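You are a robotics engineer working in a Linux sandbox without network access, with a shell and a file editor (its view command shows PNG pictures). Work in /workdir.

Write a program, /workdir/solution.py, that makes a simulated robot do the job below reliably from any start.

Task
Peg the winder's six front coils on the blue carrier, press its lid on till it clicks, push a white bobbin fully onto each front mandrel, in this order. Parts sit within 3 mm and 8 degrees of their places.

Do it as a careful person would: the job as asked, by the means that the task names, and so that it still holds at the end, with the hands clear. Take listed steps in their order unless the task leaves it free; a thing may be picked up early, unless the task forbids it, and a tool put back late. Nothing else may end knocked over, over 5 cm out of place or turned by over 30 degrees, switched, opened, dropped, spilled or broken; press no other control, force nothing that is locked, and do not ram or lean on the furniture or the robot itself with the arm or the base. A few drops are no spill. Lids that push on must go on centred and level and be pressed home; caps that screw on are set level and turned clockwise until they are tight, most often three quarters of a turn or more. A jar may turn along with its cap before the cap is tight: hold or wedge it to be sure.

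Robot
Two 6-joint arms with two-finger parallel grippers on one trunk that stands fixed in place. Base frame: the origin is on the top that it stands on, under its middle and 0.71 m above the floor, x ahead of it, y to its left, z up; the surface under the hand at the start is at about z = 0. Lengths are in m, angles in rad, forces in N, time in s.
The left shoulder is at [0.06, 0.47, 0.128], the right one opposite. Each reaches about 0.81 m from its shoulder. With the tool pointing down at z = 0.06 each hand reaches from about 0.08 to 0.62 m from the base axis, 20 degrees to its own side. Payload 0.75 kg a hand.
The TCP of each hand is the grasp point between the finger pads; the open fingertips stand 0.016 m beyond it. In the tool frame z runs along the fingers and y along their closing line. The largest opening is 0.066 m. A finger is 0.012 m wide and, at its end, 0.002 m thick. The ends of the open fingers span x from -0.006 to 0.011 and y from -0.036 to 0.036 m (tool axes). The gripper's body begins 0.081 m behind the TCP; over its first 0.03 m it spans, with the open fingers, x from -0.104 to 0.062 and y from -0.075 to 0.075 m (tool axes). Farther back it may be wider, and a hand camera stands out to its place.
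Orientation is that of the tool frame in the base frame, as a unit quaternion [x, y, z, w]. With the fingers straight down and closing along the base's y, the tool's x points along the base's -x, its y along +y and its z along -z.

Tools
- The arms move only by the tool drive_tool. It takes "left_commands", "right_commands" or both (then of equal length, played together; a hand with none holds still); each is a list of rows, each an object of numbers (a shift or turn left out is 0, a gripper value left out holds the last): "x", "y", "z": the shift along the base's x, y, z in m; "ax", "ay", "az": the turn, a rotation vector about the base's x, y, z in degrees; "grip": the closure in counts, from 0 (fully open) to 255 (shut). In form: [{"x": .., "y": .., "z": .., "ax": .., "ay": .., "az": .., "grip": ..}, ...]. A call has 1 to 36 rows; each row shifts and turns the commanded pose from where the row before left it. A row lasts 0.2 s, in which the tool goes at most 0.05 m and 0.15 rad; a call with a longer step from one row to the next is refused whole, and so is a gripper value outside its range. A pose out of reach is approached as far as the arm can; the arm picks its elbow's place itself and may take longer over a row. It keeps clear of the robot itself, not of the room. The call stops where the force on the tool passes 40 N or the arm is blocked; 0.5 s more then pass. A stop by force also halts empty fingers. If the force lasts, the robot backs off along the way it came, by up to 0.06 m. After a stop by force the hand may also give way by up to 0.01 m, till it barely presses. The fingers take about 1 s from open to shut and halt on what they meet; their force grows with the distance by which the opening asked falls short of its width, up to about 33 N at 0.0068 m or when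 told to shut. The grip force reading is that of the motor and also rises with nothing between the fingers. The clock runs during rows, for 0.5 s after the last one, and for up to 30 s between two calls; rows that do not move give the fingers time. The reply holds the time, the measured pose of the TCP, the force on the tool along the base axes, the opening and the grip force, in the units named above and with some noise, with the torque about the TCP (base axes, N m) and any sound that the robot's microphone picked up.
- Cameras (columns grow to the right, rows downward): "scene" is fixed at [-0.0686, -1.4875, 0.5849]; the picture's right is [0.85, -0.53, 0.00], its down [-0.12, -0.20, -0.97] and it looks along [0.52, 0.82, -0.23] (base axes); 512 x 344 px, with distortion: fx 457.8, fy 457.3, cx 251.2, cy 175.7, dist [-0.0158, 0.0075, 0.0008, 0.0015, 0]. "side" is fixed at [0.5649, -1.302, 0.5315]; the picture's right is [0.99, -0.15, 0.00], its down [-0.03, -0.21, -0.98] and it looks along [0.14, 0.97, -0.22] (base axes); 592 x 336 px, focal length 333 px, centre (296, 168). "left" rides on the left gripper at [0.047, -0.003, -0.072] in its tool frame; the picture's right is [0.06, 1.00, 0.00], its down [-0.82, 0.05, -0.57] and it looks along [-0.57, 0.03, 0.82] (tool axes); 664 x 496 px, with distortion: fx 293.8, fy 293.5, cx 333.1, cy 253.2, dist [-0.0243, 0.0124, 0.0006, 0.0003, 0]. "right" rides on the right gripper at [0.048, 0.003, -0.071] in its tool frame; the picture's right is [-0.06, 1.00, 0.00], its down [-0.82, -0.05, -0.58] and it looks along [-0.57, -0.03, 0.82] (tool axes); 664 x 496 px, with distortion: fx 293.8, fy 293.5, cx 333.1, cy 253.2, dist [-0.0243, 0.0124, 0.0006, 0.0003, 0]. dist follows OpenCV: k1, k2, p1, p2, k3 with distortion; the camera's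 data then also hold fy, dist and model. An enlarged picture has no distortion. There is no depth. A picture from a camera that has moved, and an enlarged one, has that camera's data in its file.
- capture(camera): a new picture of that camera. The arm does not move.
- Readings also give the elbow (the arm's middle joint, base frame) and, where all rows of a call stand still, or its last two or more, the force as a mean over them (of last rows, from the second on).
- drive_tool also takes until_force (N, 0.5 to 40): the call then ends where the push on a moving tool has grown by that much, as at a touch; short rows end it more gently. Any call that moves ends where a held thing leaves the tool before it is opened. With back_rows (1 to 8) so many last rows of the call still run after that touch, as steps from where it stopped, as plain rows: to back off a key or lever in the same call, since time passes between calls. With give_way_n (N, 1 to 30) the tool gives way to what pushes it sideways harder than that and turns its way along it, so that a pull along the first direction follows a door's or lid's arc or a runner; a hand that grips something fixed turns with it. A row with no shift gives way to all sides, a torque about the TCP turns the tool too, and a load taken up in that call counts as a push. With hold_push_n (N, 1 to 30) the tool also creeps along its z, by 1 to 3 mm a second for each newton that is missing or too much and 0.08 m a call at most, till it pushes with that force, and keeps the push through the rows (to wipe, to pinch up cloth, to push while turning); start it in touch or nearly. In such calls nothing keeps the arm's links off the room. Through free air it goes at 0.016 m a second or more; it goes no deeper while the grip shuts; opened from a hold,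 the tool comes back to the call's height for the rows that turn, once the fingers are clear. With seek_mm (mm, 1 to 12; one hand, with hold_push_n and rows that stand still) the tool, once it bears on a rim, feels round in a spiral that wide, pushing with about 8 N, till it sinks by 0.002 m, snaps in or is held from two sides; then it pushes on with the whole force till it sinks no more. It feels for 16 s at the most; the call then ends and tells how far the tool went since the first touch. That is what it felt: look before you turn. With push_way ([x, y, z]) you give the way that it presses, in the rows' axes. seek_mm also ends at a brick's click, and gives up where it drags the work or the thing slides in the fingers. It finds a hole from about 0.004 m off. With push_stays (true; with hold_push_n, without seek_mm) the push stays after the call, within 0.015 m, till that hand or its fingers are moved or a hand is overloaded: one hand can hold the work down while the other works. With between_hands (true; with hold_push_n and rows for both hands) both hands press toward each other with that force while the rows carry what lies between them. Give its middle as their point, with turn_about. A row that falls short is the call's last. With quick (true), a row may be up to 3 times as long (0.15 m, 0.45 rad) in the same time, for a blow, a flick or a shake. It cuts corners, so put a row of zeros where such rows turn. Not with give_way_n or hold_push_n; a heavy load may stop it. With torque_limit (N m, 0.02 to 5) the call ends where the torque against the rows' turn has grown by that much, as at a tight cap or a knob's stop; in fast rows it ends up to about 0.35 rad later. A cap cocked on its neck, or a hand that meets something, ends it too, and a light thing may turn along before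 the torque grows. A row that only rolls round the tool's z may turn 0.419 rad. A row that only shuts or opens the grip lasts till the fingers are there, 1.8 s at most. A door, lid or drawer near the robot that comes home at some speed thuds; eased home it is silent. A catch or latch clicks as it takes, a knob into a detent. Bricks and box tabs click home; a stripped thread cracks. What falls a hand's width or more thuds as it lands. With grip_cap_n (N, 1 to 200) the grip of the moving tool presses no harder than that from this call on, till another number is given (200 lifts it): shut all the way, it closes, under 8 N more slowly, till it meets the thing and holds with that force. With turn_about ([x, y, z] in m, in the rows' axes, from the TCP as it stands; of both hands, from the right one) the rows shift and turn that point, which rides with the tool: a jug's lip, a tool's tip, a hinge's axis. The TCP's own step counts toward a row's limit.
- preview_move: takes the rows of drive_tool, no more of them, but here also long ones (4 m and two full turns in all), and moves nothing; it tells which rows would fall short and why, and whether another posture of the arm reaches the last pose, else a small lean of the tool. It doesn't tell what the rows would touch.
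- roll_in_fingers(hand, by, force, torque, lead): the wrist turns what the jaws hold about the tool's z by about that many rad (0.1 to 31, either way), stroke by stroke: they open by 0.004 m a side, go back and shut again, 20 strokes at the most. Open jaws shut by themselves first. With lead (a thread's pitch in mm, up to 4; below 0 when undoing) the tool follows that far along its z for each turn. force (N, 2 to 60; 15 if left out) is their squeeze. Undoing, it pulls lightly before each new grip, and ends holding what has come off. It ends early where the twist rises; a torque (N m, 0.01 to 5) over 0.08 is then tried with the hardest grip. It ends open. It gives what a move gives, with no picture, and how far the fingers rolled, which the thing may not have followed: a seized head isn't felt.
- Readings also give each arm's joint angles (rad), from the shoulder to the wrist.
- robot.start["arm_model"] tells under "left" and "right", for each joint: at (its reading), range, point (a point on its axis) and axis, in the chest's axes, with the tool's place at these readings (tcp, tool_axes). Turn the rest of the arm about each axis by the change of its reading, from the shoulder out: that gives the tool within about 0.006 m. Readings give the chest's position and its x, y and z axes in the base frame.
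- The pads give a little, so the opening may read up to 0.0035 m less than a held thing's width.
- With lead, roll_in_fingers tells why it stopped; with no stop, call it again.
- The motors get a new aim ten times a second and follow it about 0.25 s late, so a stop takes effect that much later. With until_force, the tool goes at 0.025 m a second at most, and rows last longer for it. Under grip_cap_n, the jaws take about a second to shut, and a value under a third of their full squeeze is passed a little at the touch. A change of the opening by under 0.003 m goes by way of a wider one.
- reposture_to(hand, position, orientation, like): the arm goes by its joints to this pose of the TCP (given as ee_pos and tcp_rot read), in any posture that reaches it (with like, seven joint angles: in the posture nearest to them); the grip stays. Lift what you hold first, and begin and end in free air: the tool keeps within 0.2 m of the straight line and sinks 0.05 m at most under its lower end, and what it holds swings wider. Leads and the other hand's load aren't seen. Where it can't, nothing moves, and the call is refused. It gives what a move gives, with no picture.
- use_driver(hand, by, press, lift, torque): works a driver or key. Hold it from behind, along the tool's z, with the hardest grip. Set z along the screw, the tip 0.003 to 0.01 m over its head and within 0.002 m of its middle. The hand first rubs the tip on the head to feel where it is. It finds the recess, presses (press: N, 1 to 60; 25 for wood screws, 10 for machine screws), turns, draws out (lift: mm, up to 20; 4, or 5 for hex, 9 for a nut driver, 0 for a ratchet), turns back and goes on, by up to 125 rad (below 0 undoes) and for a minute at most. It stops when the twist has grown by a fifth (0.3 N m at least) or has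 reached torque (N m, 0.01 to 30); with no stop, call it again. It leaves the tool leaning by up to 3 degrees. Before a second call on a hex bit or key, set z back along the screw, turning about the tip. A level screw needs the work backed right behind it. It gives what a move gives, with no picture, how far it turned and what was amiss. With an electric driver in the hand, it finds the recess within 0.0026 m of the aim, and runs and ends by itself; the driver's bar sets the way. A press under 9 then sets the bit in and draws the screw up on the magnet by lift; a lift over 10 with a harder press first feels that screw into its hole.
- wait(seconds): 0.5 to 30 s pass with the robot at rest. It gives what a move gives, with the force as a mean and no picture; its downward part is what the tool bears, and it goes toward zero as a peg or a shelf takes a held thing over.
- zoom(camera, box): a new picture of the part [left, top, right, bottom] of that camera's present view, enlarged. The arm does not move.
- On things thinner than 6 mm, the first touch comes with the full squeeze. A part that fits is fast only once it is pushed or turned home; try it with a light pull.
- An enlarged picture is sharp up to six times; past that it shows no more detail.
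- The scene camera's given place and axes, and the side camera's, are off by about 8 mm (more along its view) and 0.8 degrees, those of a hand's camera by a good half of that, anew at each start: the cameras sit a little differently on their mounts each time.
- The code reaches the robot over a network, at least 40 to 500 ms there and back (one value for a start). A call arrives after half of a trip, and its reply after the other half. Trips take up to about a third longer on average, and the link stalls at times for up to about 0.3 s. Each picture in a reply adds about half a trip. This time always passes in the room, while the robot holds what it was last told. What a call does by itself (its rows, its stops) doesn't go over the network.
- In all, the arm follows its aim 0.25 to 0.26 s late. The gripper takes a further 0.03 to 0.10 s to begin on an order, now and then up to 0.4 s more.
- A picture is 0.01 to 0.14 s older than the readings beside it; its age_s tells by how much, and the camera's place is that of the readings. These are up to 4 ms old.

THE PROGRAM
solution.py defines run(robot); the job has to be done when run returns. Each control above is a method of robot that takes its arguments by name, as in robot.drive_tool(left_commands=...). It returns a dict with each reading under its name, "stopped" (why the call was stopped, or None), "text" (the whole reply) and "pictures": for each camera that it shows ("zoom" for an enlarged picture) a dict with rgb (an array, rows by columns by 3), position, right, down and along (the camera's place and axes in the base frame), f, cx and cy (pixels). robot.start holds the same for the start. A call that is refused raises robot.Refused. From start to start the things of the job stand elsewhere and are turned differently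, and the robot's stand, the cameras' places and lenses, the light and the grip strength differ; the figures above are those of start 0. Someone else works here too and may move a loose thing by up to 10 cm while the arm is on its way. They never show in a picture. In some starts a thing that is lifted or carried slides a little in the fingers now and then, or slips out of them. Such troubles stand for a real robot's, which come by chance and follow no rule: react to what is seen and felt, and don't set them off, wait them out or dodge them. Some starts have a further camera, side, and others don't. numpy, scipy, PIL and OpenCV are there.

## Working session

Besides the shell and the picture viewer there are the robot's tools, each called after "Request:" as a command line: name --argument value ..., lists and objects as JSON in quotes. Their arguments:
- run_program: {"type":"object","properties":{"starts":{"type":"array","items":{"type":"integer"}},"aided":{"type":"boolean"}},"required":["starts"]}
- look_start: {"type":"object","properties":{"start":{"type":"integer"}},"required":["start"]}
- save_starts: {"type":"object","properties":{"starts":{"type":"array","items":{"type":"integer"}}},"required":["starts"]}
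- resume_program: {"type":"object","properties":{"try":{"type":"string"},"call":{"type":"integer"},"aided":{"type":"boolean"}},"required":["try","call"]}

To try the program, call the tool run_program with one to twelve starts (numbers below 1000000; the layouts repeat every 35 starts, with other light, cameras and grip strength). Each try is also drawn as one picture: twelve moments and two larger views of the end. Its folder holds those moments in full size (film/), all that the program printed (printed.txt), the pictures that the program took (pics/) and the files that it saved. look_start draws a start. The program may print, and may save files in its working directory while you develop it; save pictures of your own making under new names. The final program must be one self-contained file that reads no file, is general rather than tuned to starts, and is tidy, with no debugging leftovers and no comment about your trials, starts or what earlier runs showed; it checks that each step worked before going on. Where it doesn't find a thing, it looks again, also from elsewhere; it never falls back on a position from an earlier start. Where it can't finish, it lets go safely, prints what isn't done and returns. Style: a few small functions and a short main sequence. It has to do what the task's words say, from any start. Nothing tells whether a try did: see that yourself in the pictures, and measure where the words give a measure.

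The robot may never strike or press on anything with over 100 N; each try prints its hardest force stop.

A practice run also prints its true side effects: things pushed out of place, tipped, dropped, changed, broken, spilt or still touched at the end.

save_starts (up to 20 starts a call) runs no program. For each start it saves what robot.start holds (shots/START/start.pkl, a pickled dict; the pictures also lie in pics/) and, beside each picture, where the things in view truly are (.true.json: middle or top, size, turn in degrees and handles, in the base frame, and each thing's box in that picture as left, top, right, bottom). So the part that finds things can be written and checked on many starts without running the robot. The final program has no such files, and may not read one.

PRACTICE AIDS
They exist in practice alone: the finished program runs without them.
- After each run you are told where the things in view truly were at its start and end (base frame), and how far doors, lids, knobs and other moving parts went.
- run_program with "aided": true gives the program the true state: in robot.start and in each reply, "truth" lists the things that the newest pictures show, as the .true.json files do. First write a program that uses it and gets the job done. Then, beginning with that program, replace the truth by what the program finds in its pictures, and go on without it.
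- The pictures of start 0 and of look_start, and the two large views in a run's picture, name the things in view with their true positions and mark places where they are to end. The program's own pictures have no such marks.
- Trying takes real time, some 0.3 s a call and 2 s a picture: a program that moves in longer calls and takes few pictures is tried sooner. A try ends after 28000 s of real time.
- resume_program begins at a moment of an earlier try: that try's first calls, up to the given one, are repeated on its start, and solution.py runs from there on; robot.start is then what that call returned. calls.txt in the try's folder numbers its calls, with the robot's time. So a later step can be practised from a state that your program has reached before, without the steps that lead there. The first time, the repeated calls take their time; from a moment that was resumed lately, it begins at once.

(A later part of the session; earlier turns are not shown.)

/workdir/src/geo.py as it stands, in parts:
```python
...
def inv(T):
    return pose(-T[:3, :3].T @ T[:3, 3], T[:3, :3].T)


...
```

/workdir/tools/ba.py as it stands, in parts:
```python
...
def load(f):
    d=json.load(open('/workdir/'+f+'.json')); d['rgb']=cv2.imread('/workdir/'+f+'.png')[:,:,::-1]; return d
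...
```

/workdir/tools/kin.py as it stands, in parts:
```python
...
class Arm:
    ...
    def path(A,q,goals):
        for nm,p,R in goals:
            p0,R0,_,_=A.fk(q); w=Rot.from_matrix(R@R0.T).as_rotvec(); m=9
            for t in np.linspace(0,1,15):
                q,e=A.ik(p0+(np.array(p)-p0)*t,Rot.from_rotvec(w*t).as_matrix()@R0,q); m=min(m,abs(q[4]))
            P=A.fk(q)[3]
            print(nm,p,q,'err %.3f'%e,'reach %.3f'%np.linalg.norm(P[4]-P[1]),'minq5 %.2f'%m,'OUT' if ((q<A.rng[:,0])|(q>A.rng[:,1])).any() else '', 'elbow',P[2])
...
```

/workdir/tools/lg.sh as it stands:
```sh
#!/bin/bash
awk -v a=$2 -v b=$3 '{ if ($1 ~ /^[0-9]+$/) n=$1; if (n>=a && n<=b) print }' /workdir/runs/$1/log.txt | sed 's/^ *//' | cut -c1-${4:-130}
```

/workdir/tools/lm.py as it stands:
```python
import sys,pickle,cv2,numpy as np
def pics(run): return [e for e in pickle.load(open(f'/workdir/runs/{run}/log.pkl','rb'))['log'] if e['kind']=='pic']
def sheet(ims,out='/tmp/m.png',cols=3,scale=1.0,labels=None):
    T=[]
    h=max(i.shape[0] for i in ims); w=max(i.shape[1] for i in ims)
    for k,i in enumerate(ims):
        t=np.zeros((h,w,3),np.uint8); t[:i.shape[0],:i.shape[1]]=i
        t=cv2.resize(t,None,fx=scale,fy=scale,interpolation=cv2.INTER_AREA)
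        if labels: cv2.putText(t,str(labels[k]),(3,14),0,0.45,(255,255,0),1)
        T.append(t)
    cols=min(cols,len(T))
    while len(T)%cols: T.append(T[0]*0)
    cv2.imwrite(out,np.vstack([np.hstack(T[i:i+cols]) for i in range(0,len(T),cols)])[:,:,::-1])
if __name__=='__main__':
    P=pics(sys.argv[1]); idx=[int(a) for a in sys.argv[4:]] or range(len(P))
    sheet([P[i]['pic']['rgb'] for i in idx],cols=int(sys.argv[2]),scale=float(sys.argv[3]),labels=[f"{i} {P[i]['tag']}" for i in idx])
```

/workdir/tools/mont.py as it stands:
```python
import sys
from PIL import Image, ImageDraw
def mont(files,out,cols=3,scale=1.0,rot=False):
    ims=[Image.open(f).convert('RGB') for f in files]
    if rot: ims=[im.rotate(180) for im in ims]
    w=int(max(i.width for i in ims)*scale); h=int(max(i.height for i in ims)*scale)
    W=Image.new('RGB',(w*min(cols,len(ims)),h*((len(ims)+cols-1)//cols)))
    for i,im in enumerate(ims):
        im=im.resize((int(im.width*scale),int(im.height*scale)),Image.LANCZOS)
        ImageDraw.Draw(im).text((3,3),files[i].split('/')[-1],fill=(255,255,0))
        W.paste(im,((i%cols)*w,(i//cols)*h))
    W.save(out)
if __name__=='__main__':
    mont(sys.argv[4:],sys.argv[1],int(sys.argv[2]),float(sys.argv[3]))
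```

```bash
cd /workdir && n=$(grep "> close_lid" runs/022_start5/log.txt | awk '{print $NF}'); tools/lg.sh 022_start5 $((n+8)) $((n+45)) 200 | grep -v "approach r" | sed '/hand_over/,$d'; grep -il "click" runs/022*/log.txt; grep -h -i "click\|thud\|sound" runs/022*/log.txt | cut -c1-250; echo; tools/lg.sh 022_start1 124 137; echo; tools/lg.sh 022_start0 452 468
```

```text
282 grab r t 346.3 [ 108.1 -205.2   47.4] F [-0.9  0.7  7.2] w 43.1 23.7  
283 lift r t 347.7 [ 109.2 -204.    66. ] F [-0.4  0.2 -2.9] w 43.1 23.9  
284 lift r t 348.9 [ 109.3 -203.5  125.1] F [-0.5  0.4 -2.5] w 43.1 23.8  
look v059 lid sh 0.92 [ 2.1 -1.7 -1.3 -0.9 -1.  -0.4] at [ 103.3 -203.8  121.9]
load [  3.   -0.4 -12.7  -1.1  -1.2  -0.4]
286 close_lid r t 351.9 [196.2  16.6 109.6] F [-1.   0.7  0.7] w 43.1 24.4  
look v060 lid sh 0.90 [ 0.   0.2  0.   0.1 -0.   0. ] at [190.1  16.4 106.5]
load [  3.   -0.2 -12.7  -0.9  -1.2  -0.4]
look v061 carrier sh 0.75 [-3.  -0.8  1.7  0.  -2.9  4.3] at [194.   10.9  28.3]
289 close_lid r t 354.4 [196.3   9.3  71.6] F [ 1.8  5.5 -1.4] w 43.1 23.8  
look v062 lid sh 0.89 [ 0.4 -0.5  0.4 -0.4  0.  -0. ] at [190.6   8.9  68. ]
load [  3.4  -0.7 -12.3  -1.3  -1.2  -0.4]
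look v063 carrier sh 0.67 [ 0.3 -0.8 -0.5 -0.7 -0.2 -0.2] at [190.4  10.3  28.9]
approach 5 calls, miss [-0.  -0.5 -0.4  0.  -0.  -0.1]
297 close_lid r t 362.2 [195.4  10.   56.2] F [0.9 0.1 1.6] w 43.1 23.9  
298 slide r t 363.0 [195.1  10.1  55.4] F [2.7 0.7 5.4] w 43.1 23.6  
299 slide r t 364.6 [195.6  10.   54.5] F [ 2.2 -1.1 16.4] w 43.1 24.0  
300 slide r t 365.3 [195.9   9.6  53. ] F [ 0.4 -1.3 18.9] w 43.2 23.7  ['heard: snap']
301 slide r t 366.1 [195.9   9.7  53. ] F [ 0.5 -1.1 20.2] w 43.2 24.0  
302 slide r t 366.8 [195.9   9.7  53. ] F [ 0.1 -2.4 23.7] w 43.2 23.6  
303 slide r t 367.6 [195.9   9.7  52.9] F [ 0.6 -0.6 25.1] w 43.2 24.6  
304 slide r t 368.4 [195.9   9.8  52.9] F [ 0.1 -3.6 25.6] w 43.2 23.9  
305 slide r t 369.1 [195.9   9.9  52.9] F [ 0.1 -5.2 28.6] w 43.2 24.6  
306 slide r t 370.7 [195.8  10.   53.4] F [-1.2 -4.2  2.4] w 43.2 23.8  
slide -> 0.0033
307 close_lid r t 372.6 [196.8  60.8  52.9] F [-0.8 -7.7  0.9] w 43.2 23.9  
308 let_go r t 373.6 [196.3  61.5  53.1] F [-1.1 -7.3  0.6] w 53.3 0.0  
309 let_go r t 375.4 [196.5  65.   89.3] F [-0.3  0.8 -2.2] w 53.4 0.1  
look v064 lid sh 0.91 [-0.2  4.5 -0.7 -0.4  2.4  0.2] at [191.7  65.1  50. ]
look v065 carrier sh 0.67 [ 0.1  0.  -0.9  0.2 -2.  -0.2] at [190.7  65.3  28.9]
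312 hover r t 377.2 [194.1  33.5 163.8] F [-0.2  3.1  0.1] w 53.4 0.0  

124 approach r t 194.1 [374.8 -85.3 228.3] F [-1.5 -3.3  0.4] w 35.2 0.1  
approach 2 calls, miss [-0.2 -0.3  0.7 -0.2 -0.1 -0.1]
125 grab r t 196.0 [387.5 -83.6 227.5] F [-1.4 -3.3  0.7] w 35.2 0.1  
126 grab r t 197.2 [388.  -84.8 227.5] F [-4.2 -5.9  0.6] w 24.9 22.1  
127 slide r t 198.2 [388.1 -84.9 227.5] F [0.8 0.1 0.7] w 24.9 22.0  
128 slide r t 199.9 [386.5 -85.2 227.4] F [9.4 0.6 5. ] w 24.9 22.3  
129 slide r t 200.9 [385.8 -84.9 227.3] F [12.9  3.6  4.6] w 24.9 21.6  
130 slide r t 201.9 [385.  -85.1 227.2] F [15.3  5.   4.5] w 24.9 22.3  
131 slide r t 202.8 [383.5 -85.1 226.7] F [17.6  7.4  2.7] w 25.2 22.0  
132 slide r t 203.8 [382.5 -85.2 226.5] F [17.4  7.3  3. ] w 25.2 21.6  
133 slide r t 204.8 [380.4 -85.2 226.2] F [17.8  6.8  3.2] w 25.2 22.4  
134 slide r t 205.7 [378.8 -85.1 225.5] F [17.5  8.3  2.8] w 25.2 22.2  
135 slide r t 206.7 [370.9 -83.7 223.9] F [ 4.4  2.  -1.2] w 20.4 0.0  
slide -> 0.0171
136 face r t 207.7 [343.3 -67.  219.9] F [-0.3 -1.7 -0.4] w 0.0 17.0 stopped in row 1 (right hand): the held thing left the tool; 
!! TROUBLE at 136 in face : the right hand was stopped on its way | ght hand): the held thing left the tool; the comma
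137  r t 209.2 [343.4 -66.4 220.1] F [-0.8 -1.5  0. ] w 35.3 0.1  

452 lift r t 655.5 [ 220.1 -469.6  106.1] F [-0.3  0.5 -1.5] w 22.8 32.7  
look v097 coil sh 0.76 [ 0.9  1.2 -0.7 -0.  -0.9 -0.3] at [ 216.7 -469.8  102.2]
load [  0.3  -0.3 -12.   -0.2  -0.8  -0.3]
> mount_bobbin r call 453
454 face r t 660.1 [ 320.2 -329.3  252.6] F [-0.3  1.1  1.3] w 23.1 33.1  
look v098 coil sh 0.88 [-0.4  0.8  0.1  0.9 -0.2  0.2] at [ 324.3 -329.   250.2]
load [ -0.1   0.5 -12.    0.8  -0.9  -0.1]
456 mount_bobbin r t 661.7 [ 348.2 -330.   255.1] F [-2.3 -1.6 -1.4] w 23.1 32.8  
look v099 mandrel sh 0.79 [ 0.4 -0.8  0.5 -0.4  0.1 -0.1] at [ 392.9 -328.3  232.3]
458 mount_bobbin r t 663.2 [ 368.1 -327.6  249.8] F [-2.  -2.2 -1.5] w 23.1 33.1  
look v100 mandrel sh 0.53 [ 1.3  0.4  0.4 -0.6  1.2  0.1] at [ 392.8 -327.8  230.9]
460 approach r t 665.1 [ 371.1 -330.1  234.3] F [-7.4 -4.  -0.4] w 23.1 33.3  
461 approach r t 666.5 [ 371.  -327.9  233.7] F [-11.1  -5.1   0.5] w 23.1 32.9  
462 approach r t 667.9 [ 371.  -328.4  233.3] F [-11.1  -4.9   0.8] w 23.1 32.8  
approach 3 calls, miss [-0.3 -0.2 -0.4  0.1 -0.1  0. ]
463 mount_bobbin r t 669.3 [ 374.6 -327.2  229.6] F [-16.8  -6.   -1. ] w 22.9 33.2  
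464 slide r t 670.2 [ 375.9 -326.   228.7] F [-19.4  -5.9  -0.3] w 22.6 32.7  
465 slide r t 672.0 [ 377.  -325.4  228.2] F [-35.2  -7.6  -2. ] w 22.5 33.0  
466 slide r t 673.3 [ 376.9 -325.7  228.2] F [-4.8 -0.8  0.7] w 22.5 33.4 stopped in row 1 (right hand): the force on the tool pas
slide -> 0.0023
!! TROUBLE at 466 in mount_bobbin : a bobbin did not go onto its mandrel | ght hand): the force on the tool passed its limit 
467  r t 675.3 [ 337.8 -327.1  229.6] F [ 2.6  2.4 -0.5] w 22.5 32.9  
> fit_bobbin r call 467
> take r bobbin call 467
look v101 coil sh 0.41 [ 2.3 -1.2 -3.4  1.   0.1  0.9] at [ 338.3 -327.8  224.9]
!! TROUBLE at 468 in regard_load : the bobbin was not seen where it was expected | 
```

```bash
cd /workdir && tools/lg.sh 022_start4 427 440 170; echo ...; tools/lg.sh 022_start4 484 494 170; tools/lg.sh 022_start4 79 86 170;  tools/lg.sh 022_start5 152 159 170; tools/lg.sh 022_start5 191 198 170
```

```text
429 hover r t 556.3 [ 163.3 -388.2  259.4] F [-0.5 -1.5 -1.6] w 35.1 0.0  
sightings [(102, -527), (111, -565), (180, -300), (184, -387), (183, -343), (222, -298)] tray 0.302
look v087 coil sh 0.11 [ 0.3 -2.8 -0.1  0.  -0.4 58. ] at [ 104.  -529.7   25.1]
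look v088 coil sh 0.96 [-1.  -0.7 -0.7  1.   1.7 96.2] at [ 184.1 -388.9   25.7]
433 hover r t 559.0 [ 184.1 -397.6  164.6] F [0.  0.7 1.3] w 35.1 0.0  
sightings [(184, -347), (182, -302), (185, -390), (224, -300)] tray 0.304
look v089 coil sh 0.93 [ 0.8 -2.3 -0.6 -1.5  0.2 -2.8] at [ 185.2 -392.3   25.6]
lean 0
> grab r bobbin call 435
436 grab r t 561.1 [ 190.8 -395.2   70.1] F [-0.3  0.6  0.8] w 35.1 0.0  
look v090 coil sh 0.82 [ 1.1 -1.1 -1.1  0.1 -0.8  0.5] at [ 184.6 -396.7   26.6]
438 approach r t 562.8 [ 186.3 -397.9   49.2] F [ 0.7 -0.1  1.2] w 35.1 0.1  
approach 1 calls, miss [ 0.2 -1.  -1.5  0.  -0.3 -0.5]
439 grab r t 563.6 [ 186.4 -397.8   48.7] F [ 0.2 -0.1  0. ] w 35.1 0.1  ["right hand out of reach, approached as far as the arm can: row 1 (row 1: the arm would meet the
!! TROUBLE at 439 in grab : the fingers did not get round the bobbin | 
440  r t 564.7 [ 185.7 -397.4   47.6] F [-0.9  0.  -1.1] w 44.1 0.0  
...
486 hover r t 612.9 [ 187.2 -393.1  167.4] F [ 0.1 -0.2  1.2] w 35.0 0.1  
sightings [(184, -347), (182, -302), (185, -390), (350, -326)] tray 0.304
look v102 coil sh 0.91 [ 1.4 -2.7 -1.3 -1.7 -0.5 -2.3] at [ 184.6 -392.7   26.3]
lean 0
> grab r bobbin call 488
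489 grab r t 615.1 [ 185.5 -399.1   70.8] F [-0.7  0.2  1.4] w 35.0 0.1  
look v103 coil sh 0.90 [-0.5 -0.4 -0.5  0.2  0.5  0.2] at [ 184.1 -396.9   26.8]
491 approach r t 616.9 [ 187.9 -396.2   46.9] F [ 0.  -0.7  0.9] w 35.0 0.0  
492 approach r t 618.1 [ 186.5 -397.9   49.3] F [0.2 0.8 1.7] w 35.0 0.2  
approach 2 calls, miss [ 0.3 -0.8 -1.5  0.  -0.3  0.2]
493 grab r t 619.8 [ 186.4 -398.3   48.5] F [-0.4  1.   1.3] w 35.0 0.1  ["right hand out of reach, approached as far as the arm can: row 5 (row 5: the arm would meet the
!! TROUBLE at 493 in grab : the fingers did not get round the bobbin | 
494  r t 620.8 [ 185.9 -398.4   47.7] F [0.1 1.2 0.8] w 43.8 0.1  
81 peg_coil l t 107.1 [236.3  48.2  73.7] F [-0.6 -1.7  1. ] w 22.5 33.1  
look v018 coil sh 0.85 [-0.1 -0.5 -0.4  0.4  0.3  0.2] at [235.8  47.1  70.8]
load [ -1.7  -0.4 -13.2   0.3   0.3   0.2]
look v019 carrier sh 0.78 [-1.6 -0.6 -0.6 -0.7  2.  -0.1] at [205.2   1.5  34. ]
84 approach l t 109.5 [227.6  46.   54.3] F [-0.2 -0.3  0.4] w 22.5 33.1  
approach 1 calls, miss [-0.2 -0.3 -0.5 -0.1 -0.3 -0.1]
85 peg_coil l t 111.5 [228.4  45.6  49.2] F [-0.2  0.7  1.1] w 22.5 33.6 stopped in row 6 (left hand): the force on the tool changed by as much as was asked; the c 
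!! TROUBLE at 85 in peg_coil : a coil did not go onto its peg | ft hand): the force on the tool changed by as much
86  l t 113.3 [228.5  43.7  87.7] F [ 0.9  0.5 -0.1] w 22.5 32.6  
> move_coil l call 86
> peg_coil l call 86
> find l carrier call 86
152 approach r t 192.2 [214.6   7.   53.6] F [0.9 0.4 0.8] w 23.2 23.7  
153 approach r t 193.4 [214.2   9.3  53. ] F [0.5 0.9 2.1] w 23.2 23.8  
154 approach r t 194.6 [212.9   8.5  54. ] F [0.1 0.2 0.2] w 23.2 24.4  
155 approach r t 195.7 [216.1   8.4  52.9] F [-0.3  0.6  0.5] w 23.2 24.0  
156 approach r t 196.9 [213.7   8.9  51.9] F [0.1 0.3 1.7] w 23.2 24.5  
157 approach r t 198.0 [212.4   7.8  53.3] F [1.3 0.8 0.4] w 23.2 24.4  
approach 6 calls, miss [ 1.  -0.1  0.3  0.   0.   0.2]
158 peg_coil r t 200.0 [211.4   7.8  48.5] F [ 0.1 -0.6  2.2] w 23.2 24.2 stopped in row 7 (right hand): the force on the tool changed by as much as was asked; the  
!! TROUBLE at 158 in peg_coil : a coil did not go onto its peg | ght hand): the force on the tool changed by as muc
159  r t 201.8 [212.2   9.2  86.4] F [-0.1  0.6  1. ] w 23.2 24.0  
> move_coil r call 159
> peg_coil r call 159
> find r carrier call 159
193 peg_coil r t 241.4 [184.    4.9  67.5] F [0.2 0.8 1.6] w 23.6 24.2  
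look v039 coil sh 0.79 [ 0.9 -0.5  1.   0.5  0.1  0.5] at [180.5   5.5  63.1]
load [  1.5  -0.1 -11.7   0.6   0.1   0.2]
look v040 carrier sh 0.78 [ 0.8 -0.7 -0.  -0.2  0.5 -0.5] at [190.1   7.4  28.9]
196 approach r t 243.6 [173.3   8.6  51.5] F [1.  0.4 1.4] w 23.6 24.1  
approach 1 calls, miss [-0.2  0.6 -0.7  0.1  0.4 -0.1]
197 peg_coil r t 245.2 [173.9   8.1  47.9] F [0.1 1.3 0. ] w 23.6 23.7 stopped in row 5 (right hand): the force on the tool changed by as much as was asked; the  
!! TROUBLE at 197 in peg_coil : a coil did not go onto its peg | ght hand): the force on the tool changed by as muc
198  r t 247.0 [173.7   5.8  85.6] F [ 0.3 -0.7 -0.3] w 23.6 24.2  
> move_coil r call 198
> peg_coil r call 198
> find r carrier call 198
```

```bash
cd /workdir && grep -h "heard" runs/022*/log.txt | cut -c1-140; cat > /tmp/g.py <<'E'
import sys,glob,pickle; sys.path[:0]=['/workdir/src','/workdir/tools']
from ba import *
np.set_printoptions(precision=1,suppress=True,linewidth=190)
for d in sorted(glob.glob('runs/022*')+glob.glob('runs/021*')):
    L=pickle.load(open(d+'/log.pkl','rb'))['log']; out=[]
    for i,e in enumerate(L):
        if e['tag']=='grab' and L[i+1]['tag']=='slide':
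            h=list(e['kw'])[0][:-9]; j=i+1; F=[]
            while L[j]['tag']=='slide': F.append(L[j]['r'][h+'_wrist_force'][0]); j+=1
            wl=L[j-1]['r'][h+'_width']
            while j<len(L) and L[j]['tag']!='regard_load': j+=1
            z=(L[j]['eye']@inv(L[j]['camera'])@L[j]['found'])[2,3]*1e3 if j<len(L) else 0
            out.append('%s g%.0f w%.1f>%.1f F%.0f z%.1f'%(h[0],e['r'][h+'_grip_force'],e['r'][h+'_width']*1e3,wl*1e3,max(F),z))
    print(d[5:],' | '.join(out))
L=pickle.load(open('runs/022_start4/log.pkl','rb'))['log']
print(L[438]['r']['text'].split('\n')[-2:],L[438]['r']['right_joint angles'],L[438]['r']['right_tcp_rot'])
E
python /tmp/g.py; python tools/mont.py /tmp/m.png 3 0.8 runs/022_start0/v098.jpg runs/022_start0/v099.jpg runs/022_start0/v100.jpg runs/022_start0/v101.jpg $(ls runs/022_start1/v*.jpg | tail -2)
```

```text
248 slide r t 367.3 [206.9  10.2  57.8] F [ 1.4  3.2 16.3] w 43.0 33.1  ['heard: snap']
292 slide r t 377.9 [208.7  14.2  51.1] F [ 0.  -1.4 15.4] w 43.1 33.1  ['heard: snap']
300 slide r t 365.3 [195.9   9.6  53. ] F [ 0.4 -1.3 18.9] w 43.2 23.7  ['heard: snap']
021_start0 l g34 w23.3>23.3 F20 z-11.6
021_start2 l g33 w23.3>23.3 F20 z-11.3 | l g33 w23.6>23.6 F20 z-10.6 | r g33 w22.9>22.9 F20 z-11.6 | r g33 w22.9>22.9 F20 z-11.6 | r g33 w22.6>22.6 F20 z-12.9 | r g33 w23.2>23.2 F20 z-12.3
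021_start4 l g33 w23.5>23.3 F19 z-10.8 | l g33 w22.8>22.8 F19 z-13.4 | r g33 w22.9>22.9 F20 z-12.8 | r g34 w22.9>22.9 F19 z-12.8 | r g32 w25.1>25.1 F20 z-9.5 | r g33 w23.2>23.2 F20 z-11.8
021_start5 l g24 w23.0>23.0 F19 z-13.2 | l g24 w23.3>23.3 F20 z-11.7 | r g24 w23.1>23.1 F20 z-11.6 | r g24 w23.1>23.1 F20 z-12.3 | r g24 w23.5>23.5 F20 z-10.4 | r g24 w23.3>23.3 F21 z-11.1
022_start0 l g33 w23.0>23.0 F19 z-10.7 | l g34 w23.3>23.3 F19 z-10.8 | r g33 w23.3>23.3 F19 z-10.8 | r g33 w23.3>23.3 F19 z-10.7 | r g33 w23.5>23.5 F20 z-10.6 | r g33 w23.6>23.6 F20 z-10.6
022_start1 l g22 w23.2>23.2 F20 z-12.4 | l g22 w23.6>23.5 F19 z-10.4 | r g22 w24.9>20.4 F18 z0.0
022_start4 l g33 w22.5>22.5 F20 z-13.9 | l g33 w23.3>23.3 F19 z-11.3 | r g33 w22.8>22.8 F20 z-12.0 | r g33 w22.7>22.7 F19 z-12.7 | r g33 w23.2>23.2 F19 z-10.9 | r g33 w23.2>23.2 F19 z-11.4
022_start5 l g24 w23.0>23.0 F20 z-12.8 | l g24 w23.4>23.3 F19 z-11.4 | r g24 w23.4>23.4 F20 z-10.9 | r g24 w23.6>23.7 F20 z-12.0 | r g24 w25.3>25.3 F20 z-10.2 | r g24 w23.1>23.1 F20 z-12.2
['chest position: [0.0, -0.0, 0.1279]', 'chest axes: [[1.0, 0.0, 0.0], [0.0, 1.0, 0.0], [0.0, 0.0, 1.0]]'] [0.499, -0.562, 0.0, 2.716, 0.017, 0.963, 0.442] [-0.023, 1.0, 0.012, 0.008]
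```

View /tmp/m.png

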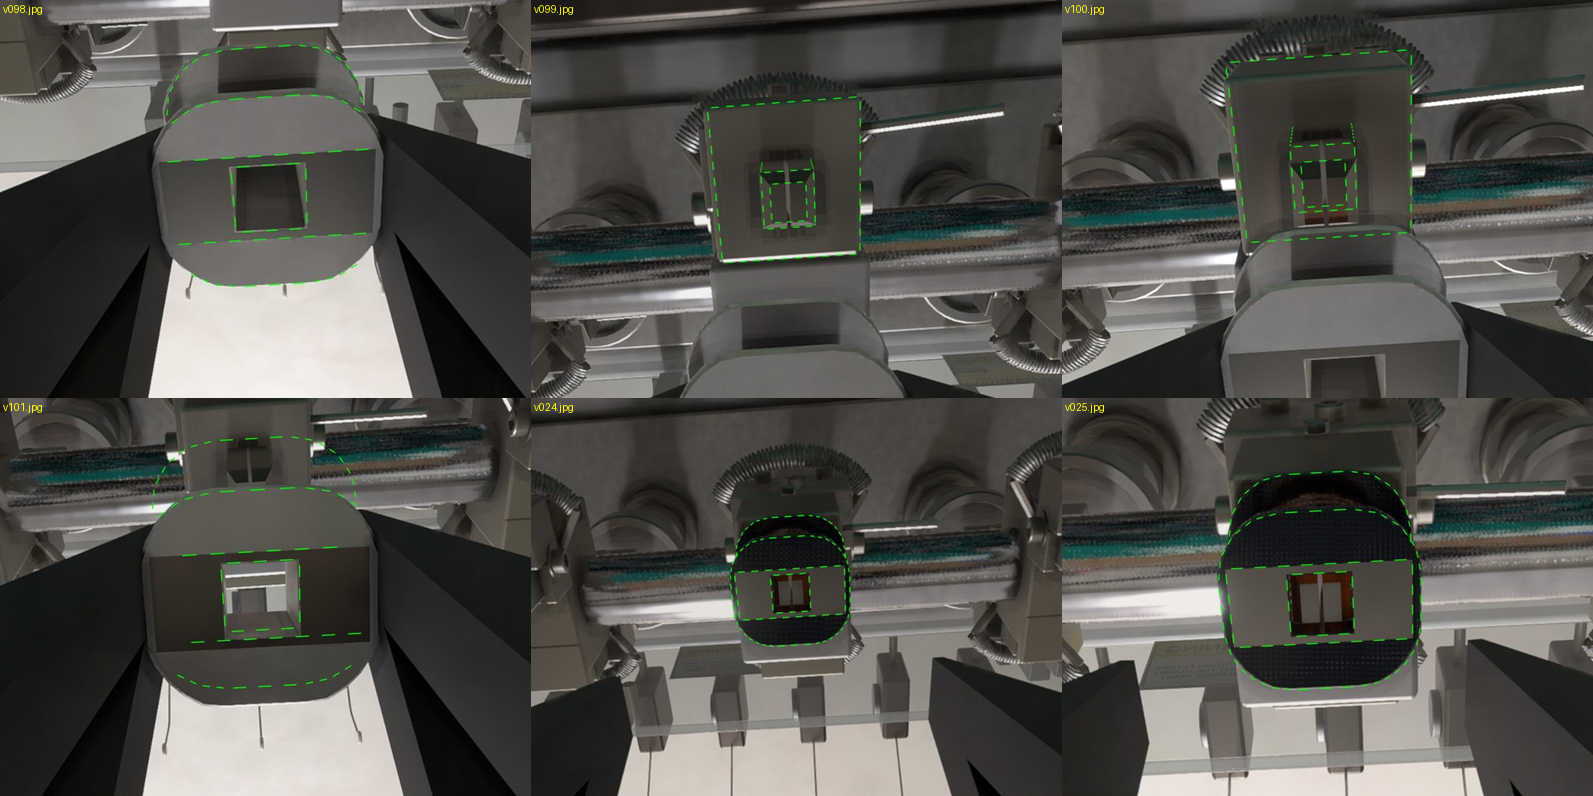

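```bash
cd /workdir; ls; wc -l src/*.py tools/*
```

```text
old
pics
runs
shots
solution.py
src
start0
tools
    219 src/geo.py
    211 src/hand.py
    385 src/job.py
     86 src/models.py
      0 tools/__pycache__
     41 tools/ba.py
     49 tools/dbg.py
     35 tools/dev.py
     40 tools/exp.py
     51 tools/kin.py
      2 tools/lg.sh
     16 tools/lm.py
     14 tools/mont.py
     23 tools/pegs.py
      6 tools/pick.py
     16 tools/plot.py
     44 tools/rec.py
   1238 totalwc: tools/__pycache__: Is a directory
```

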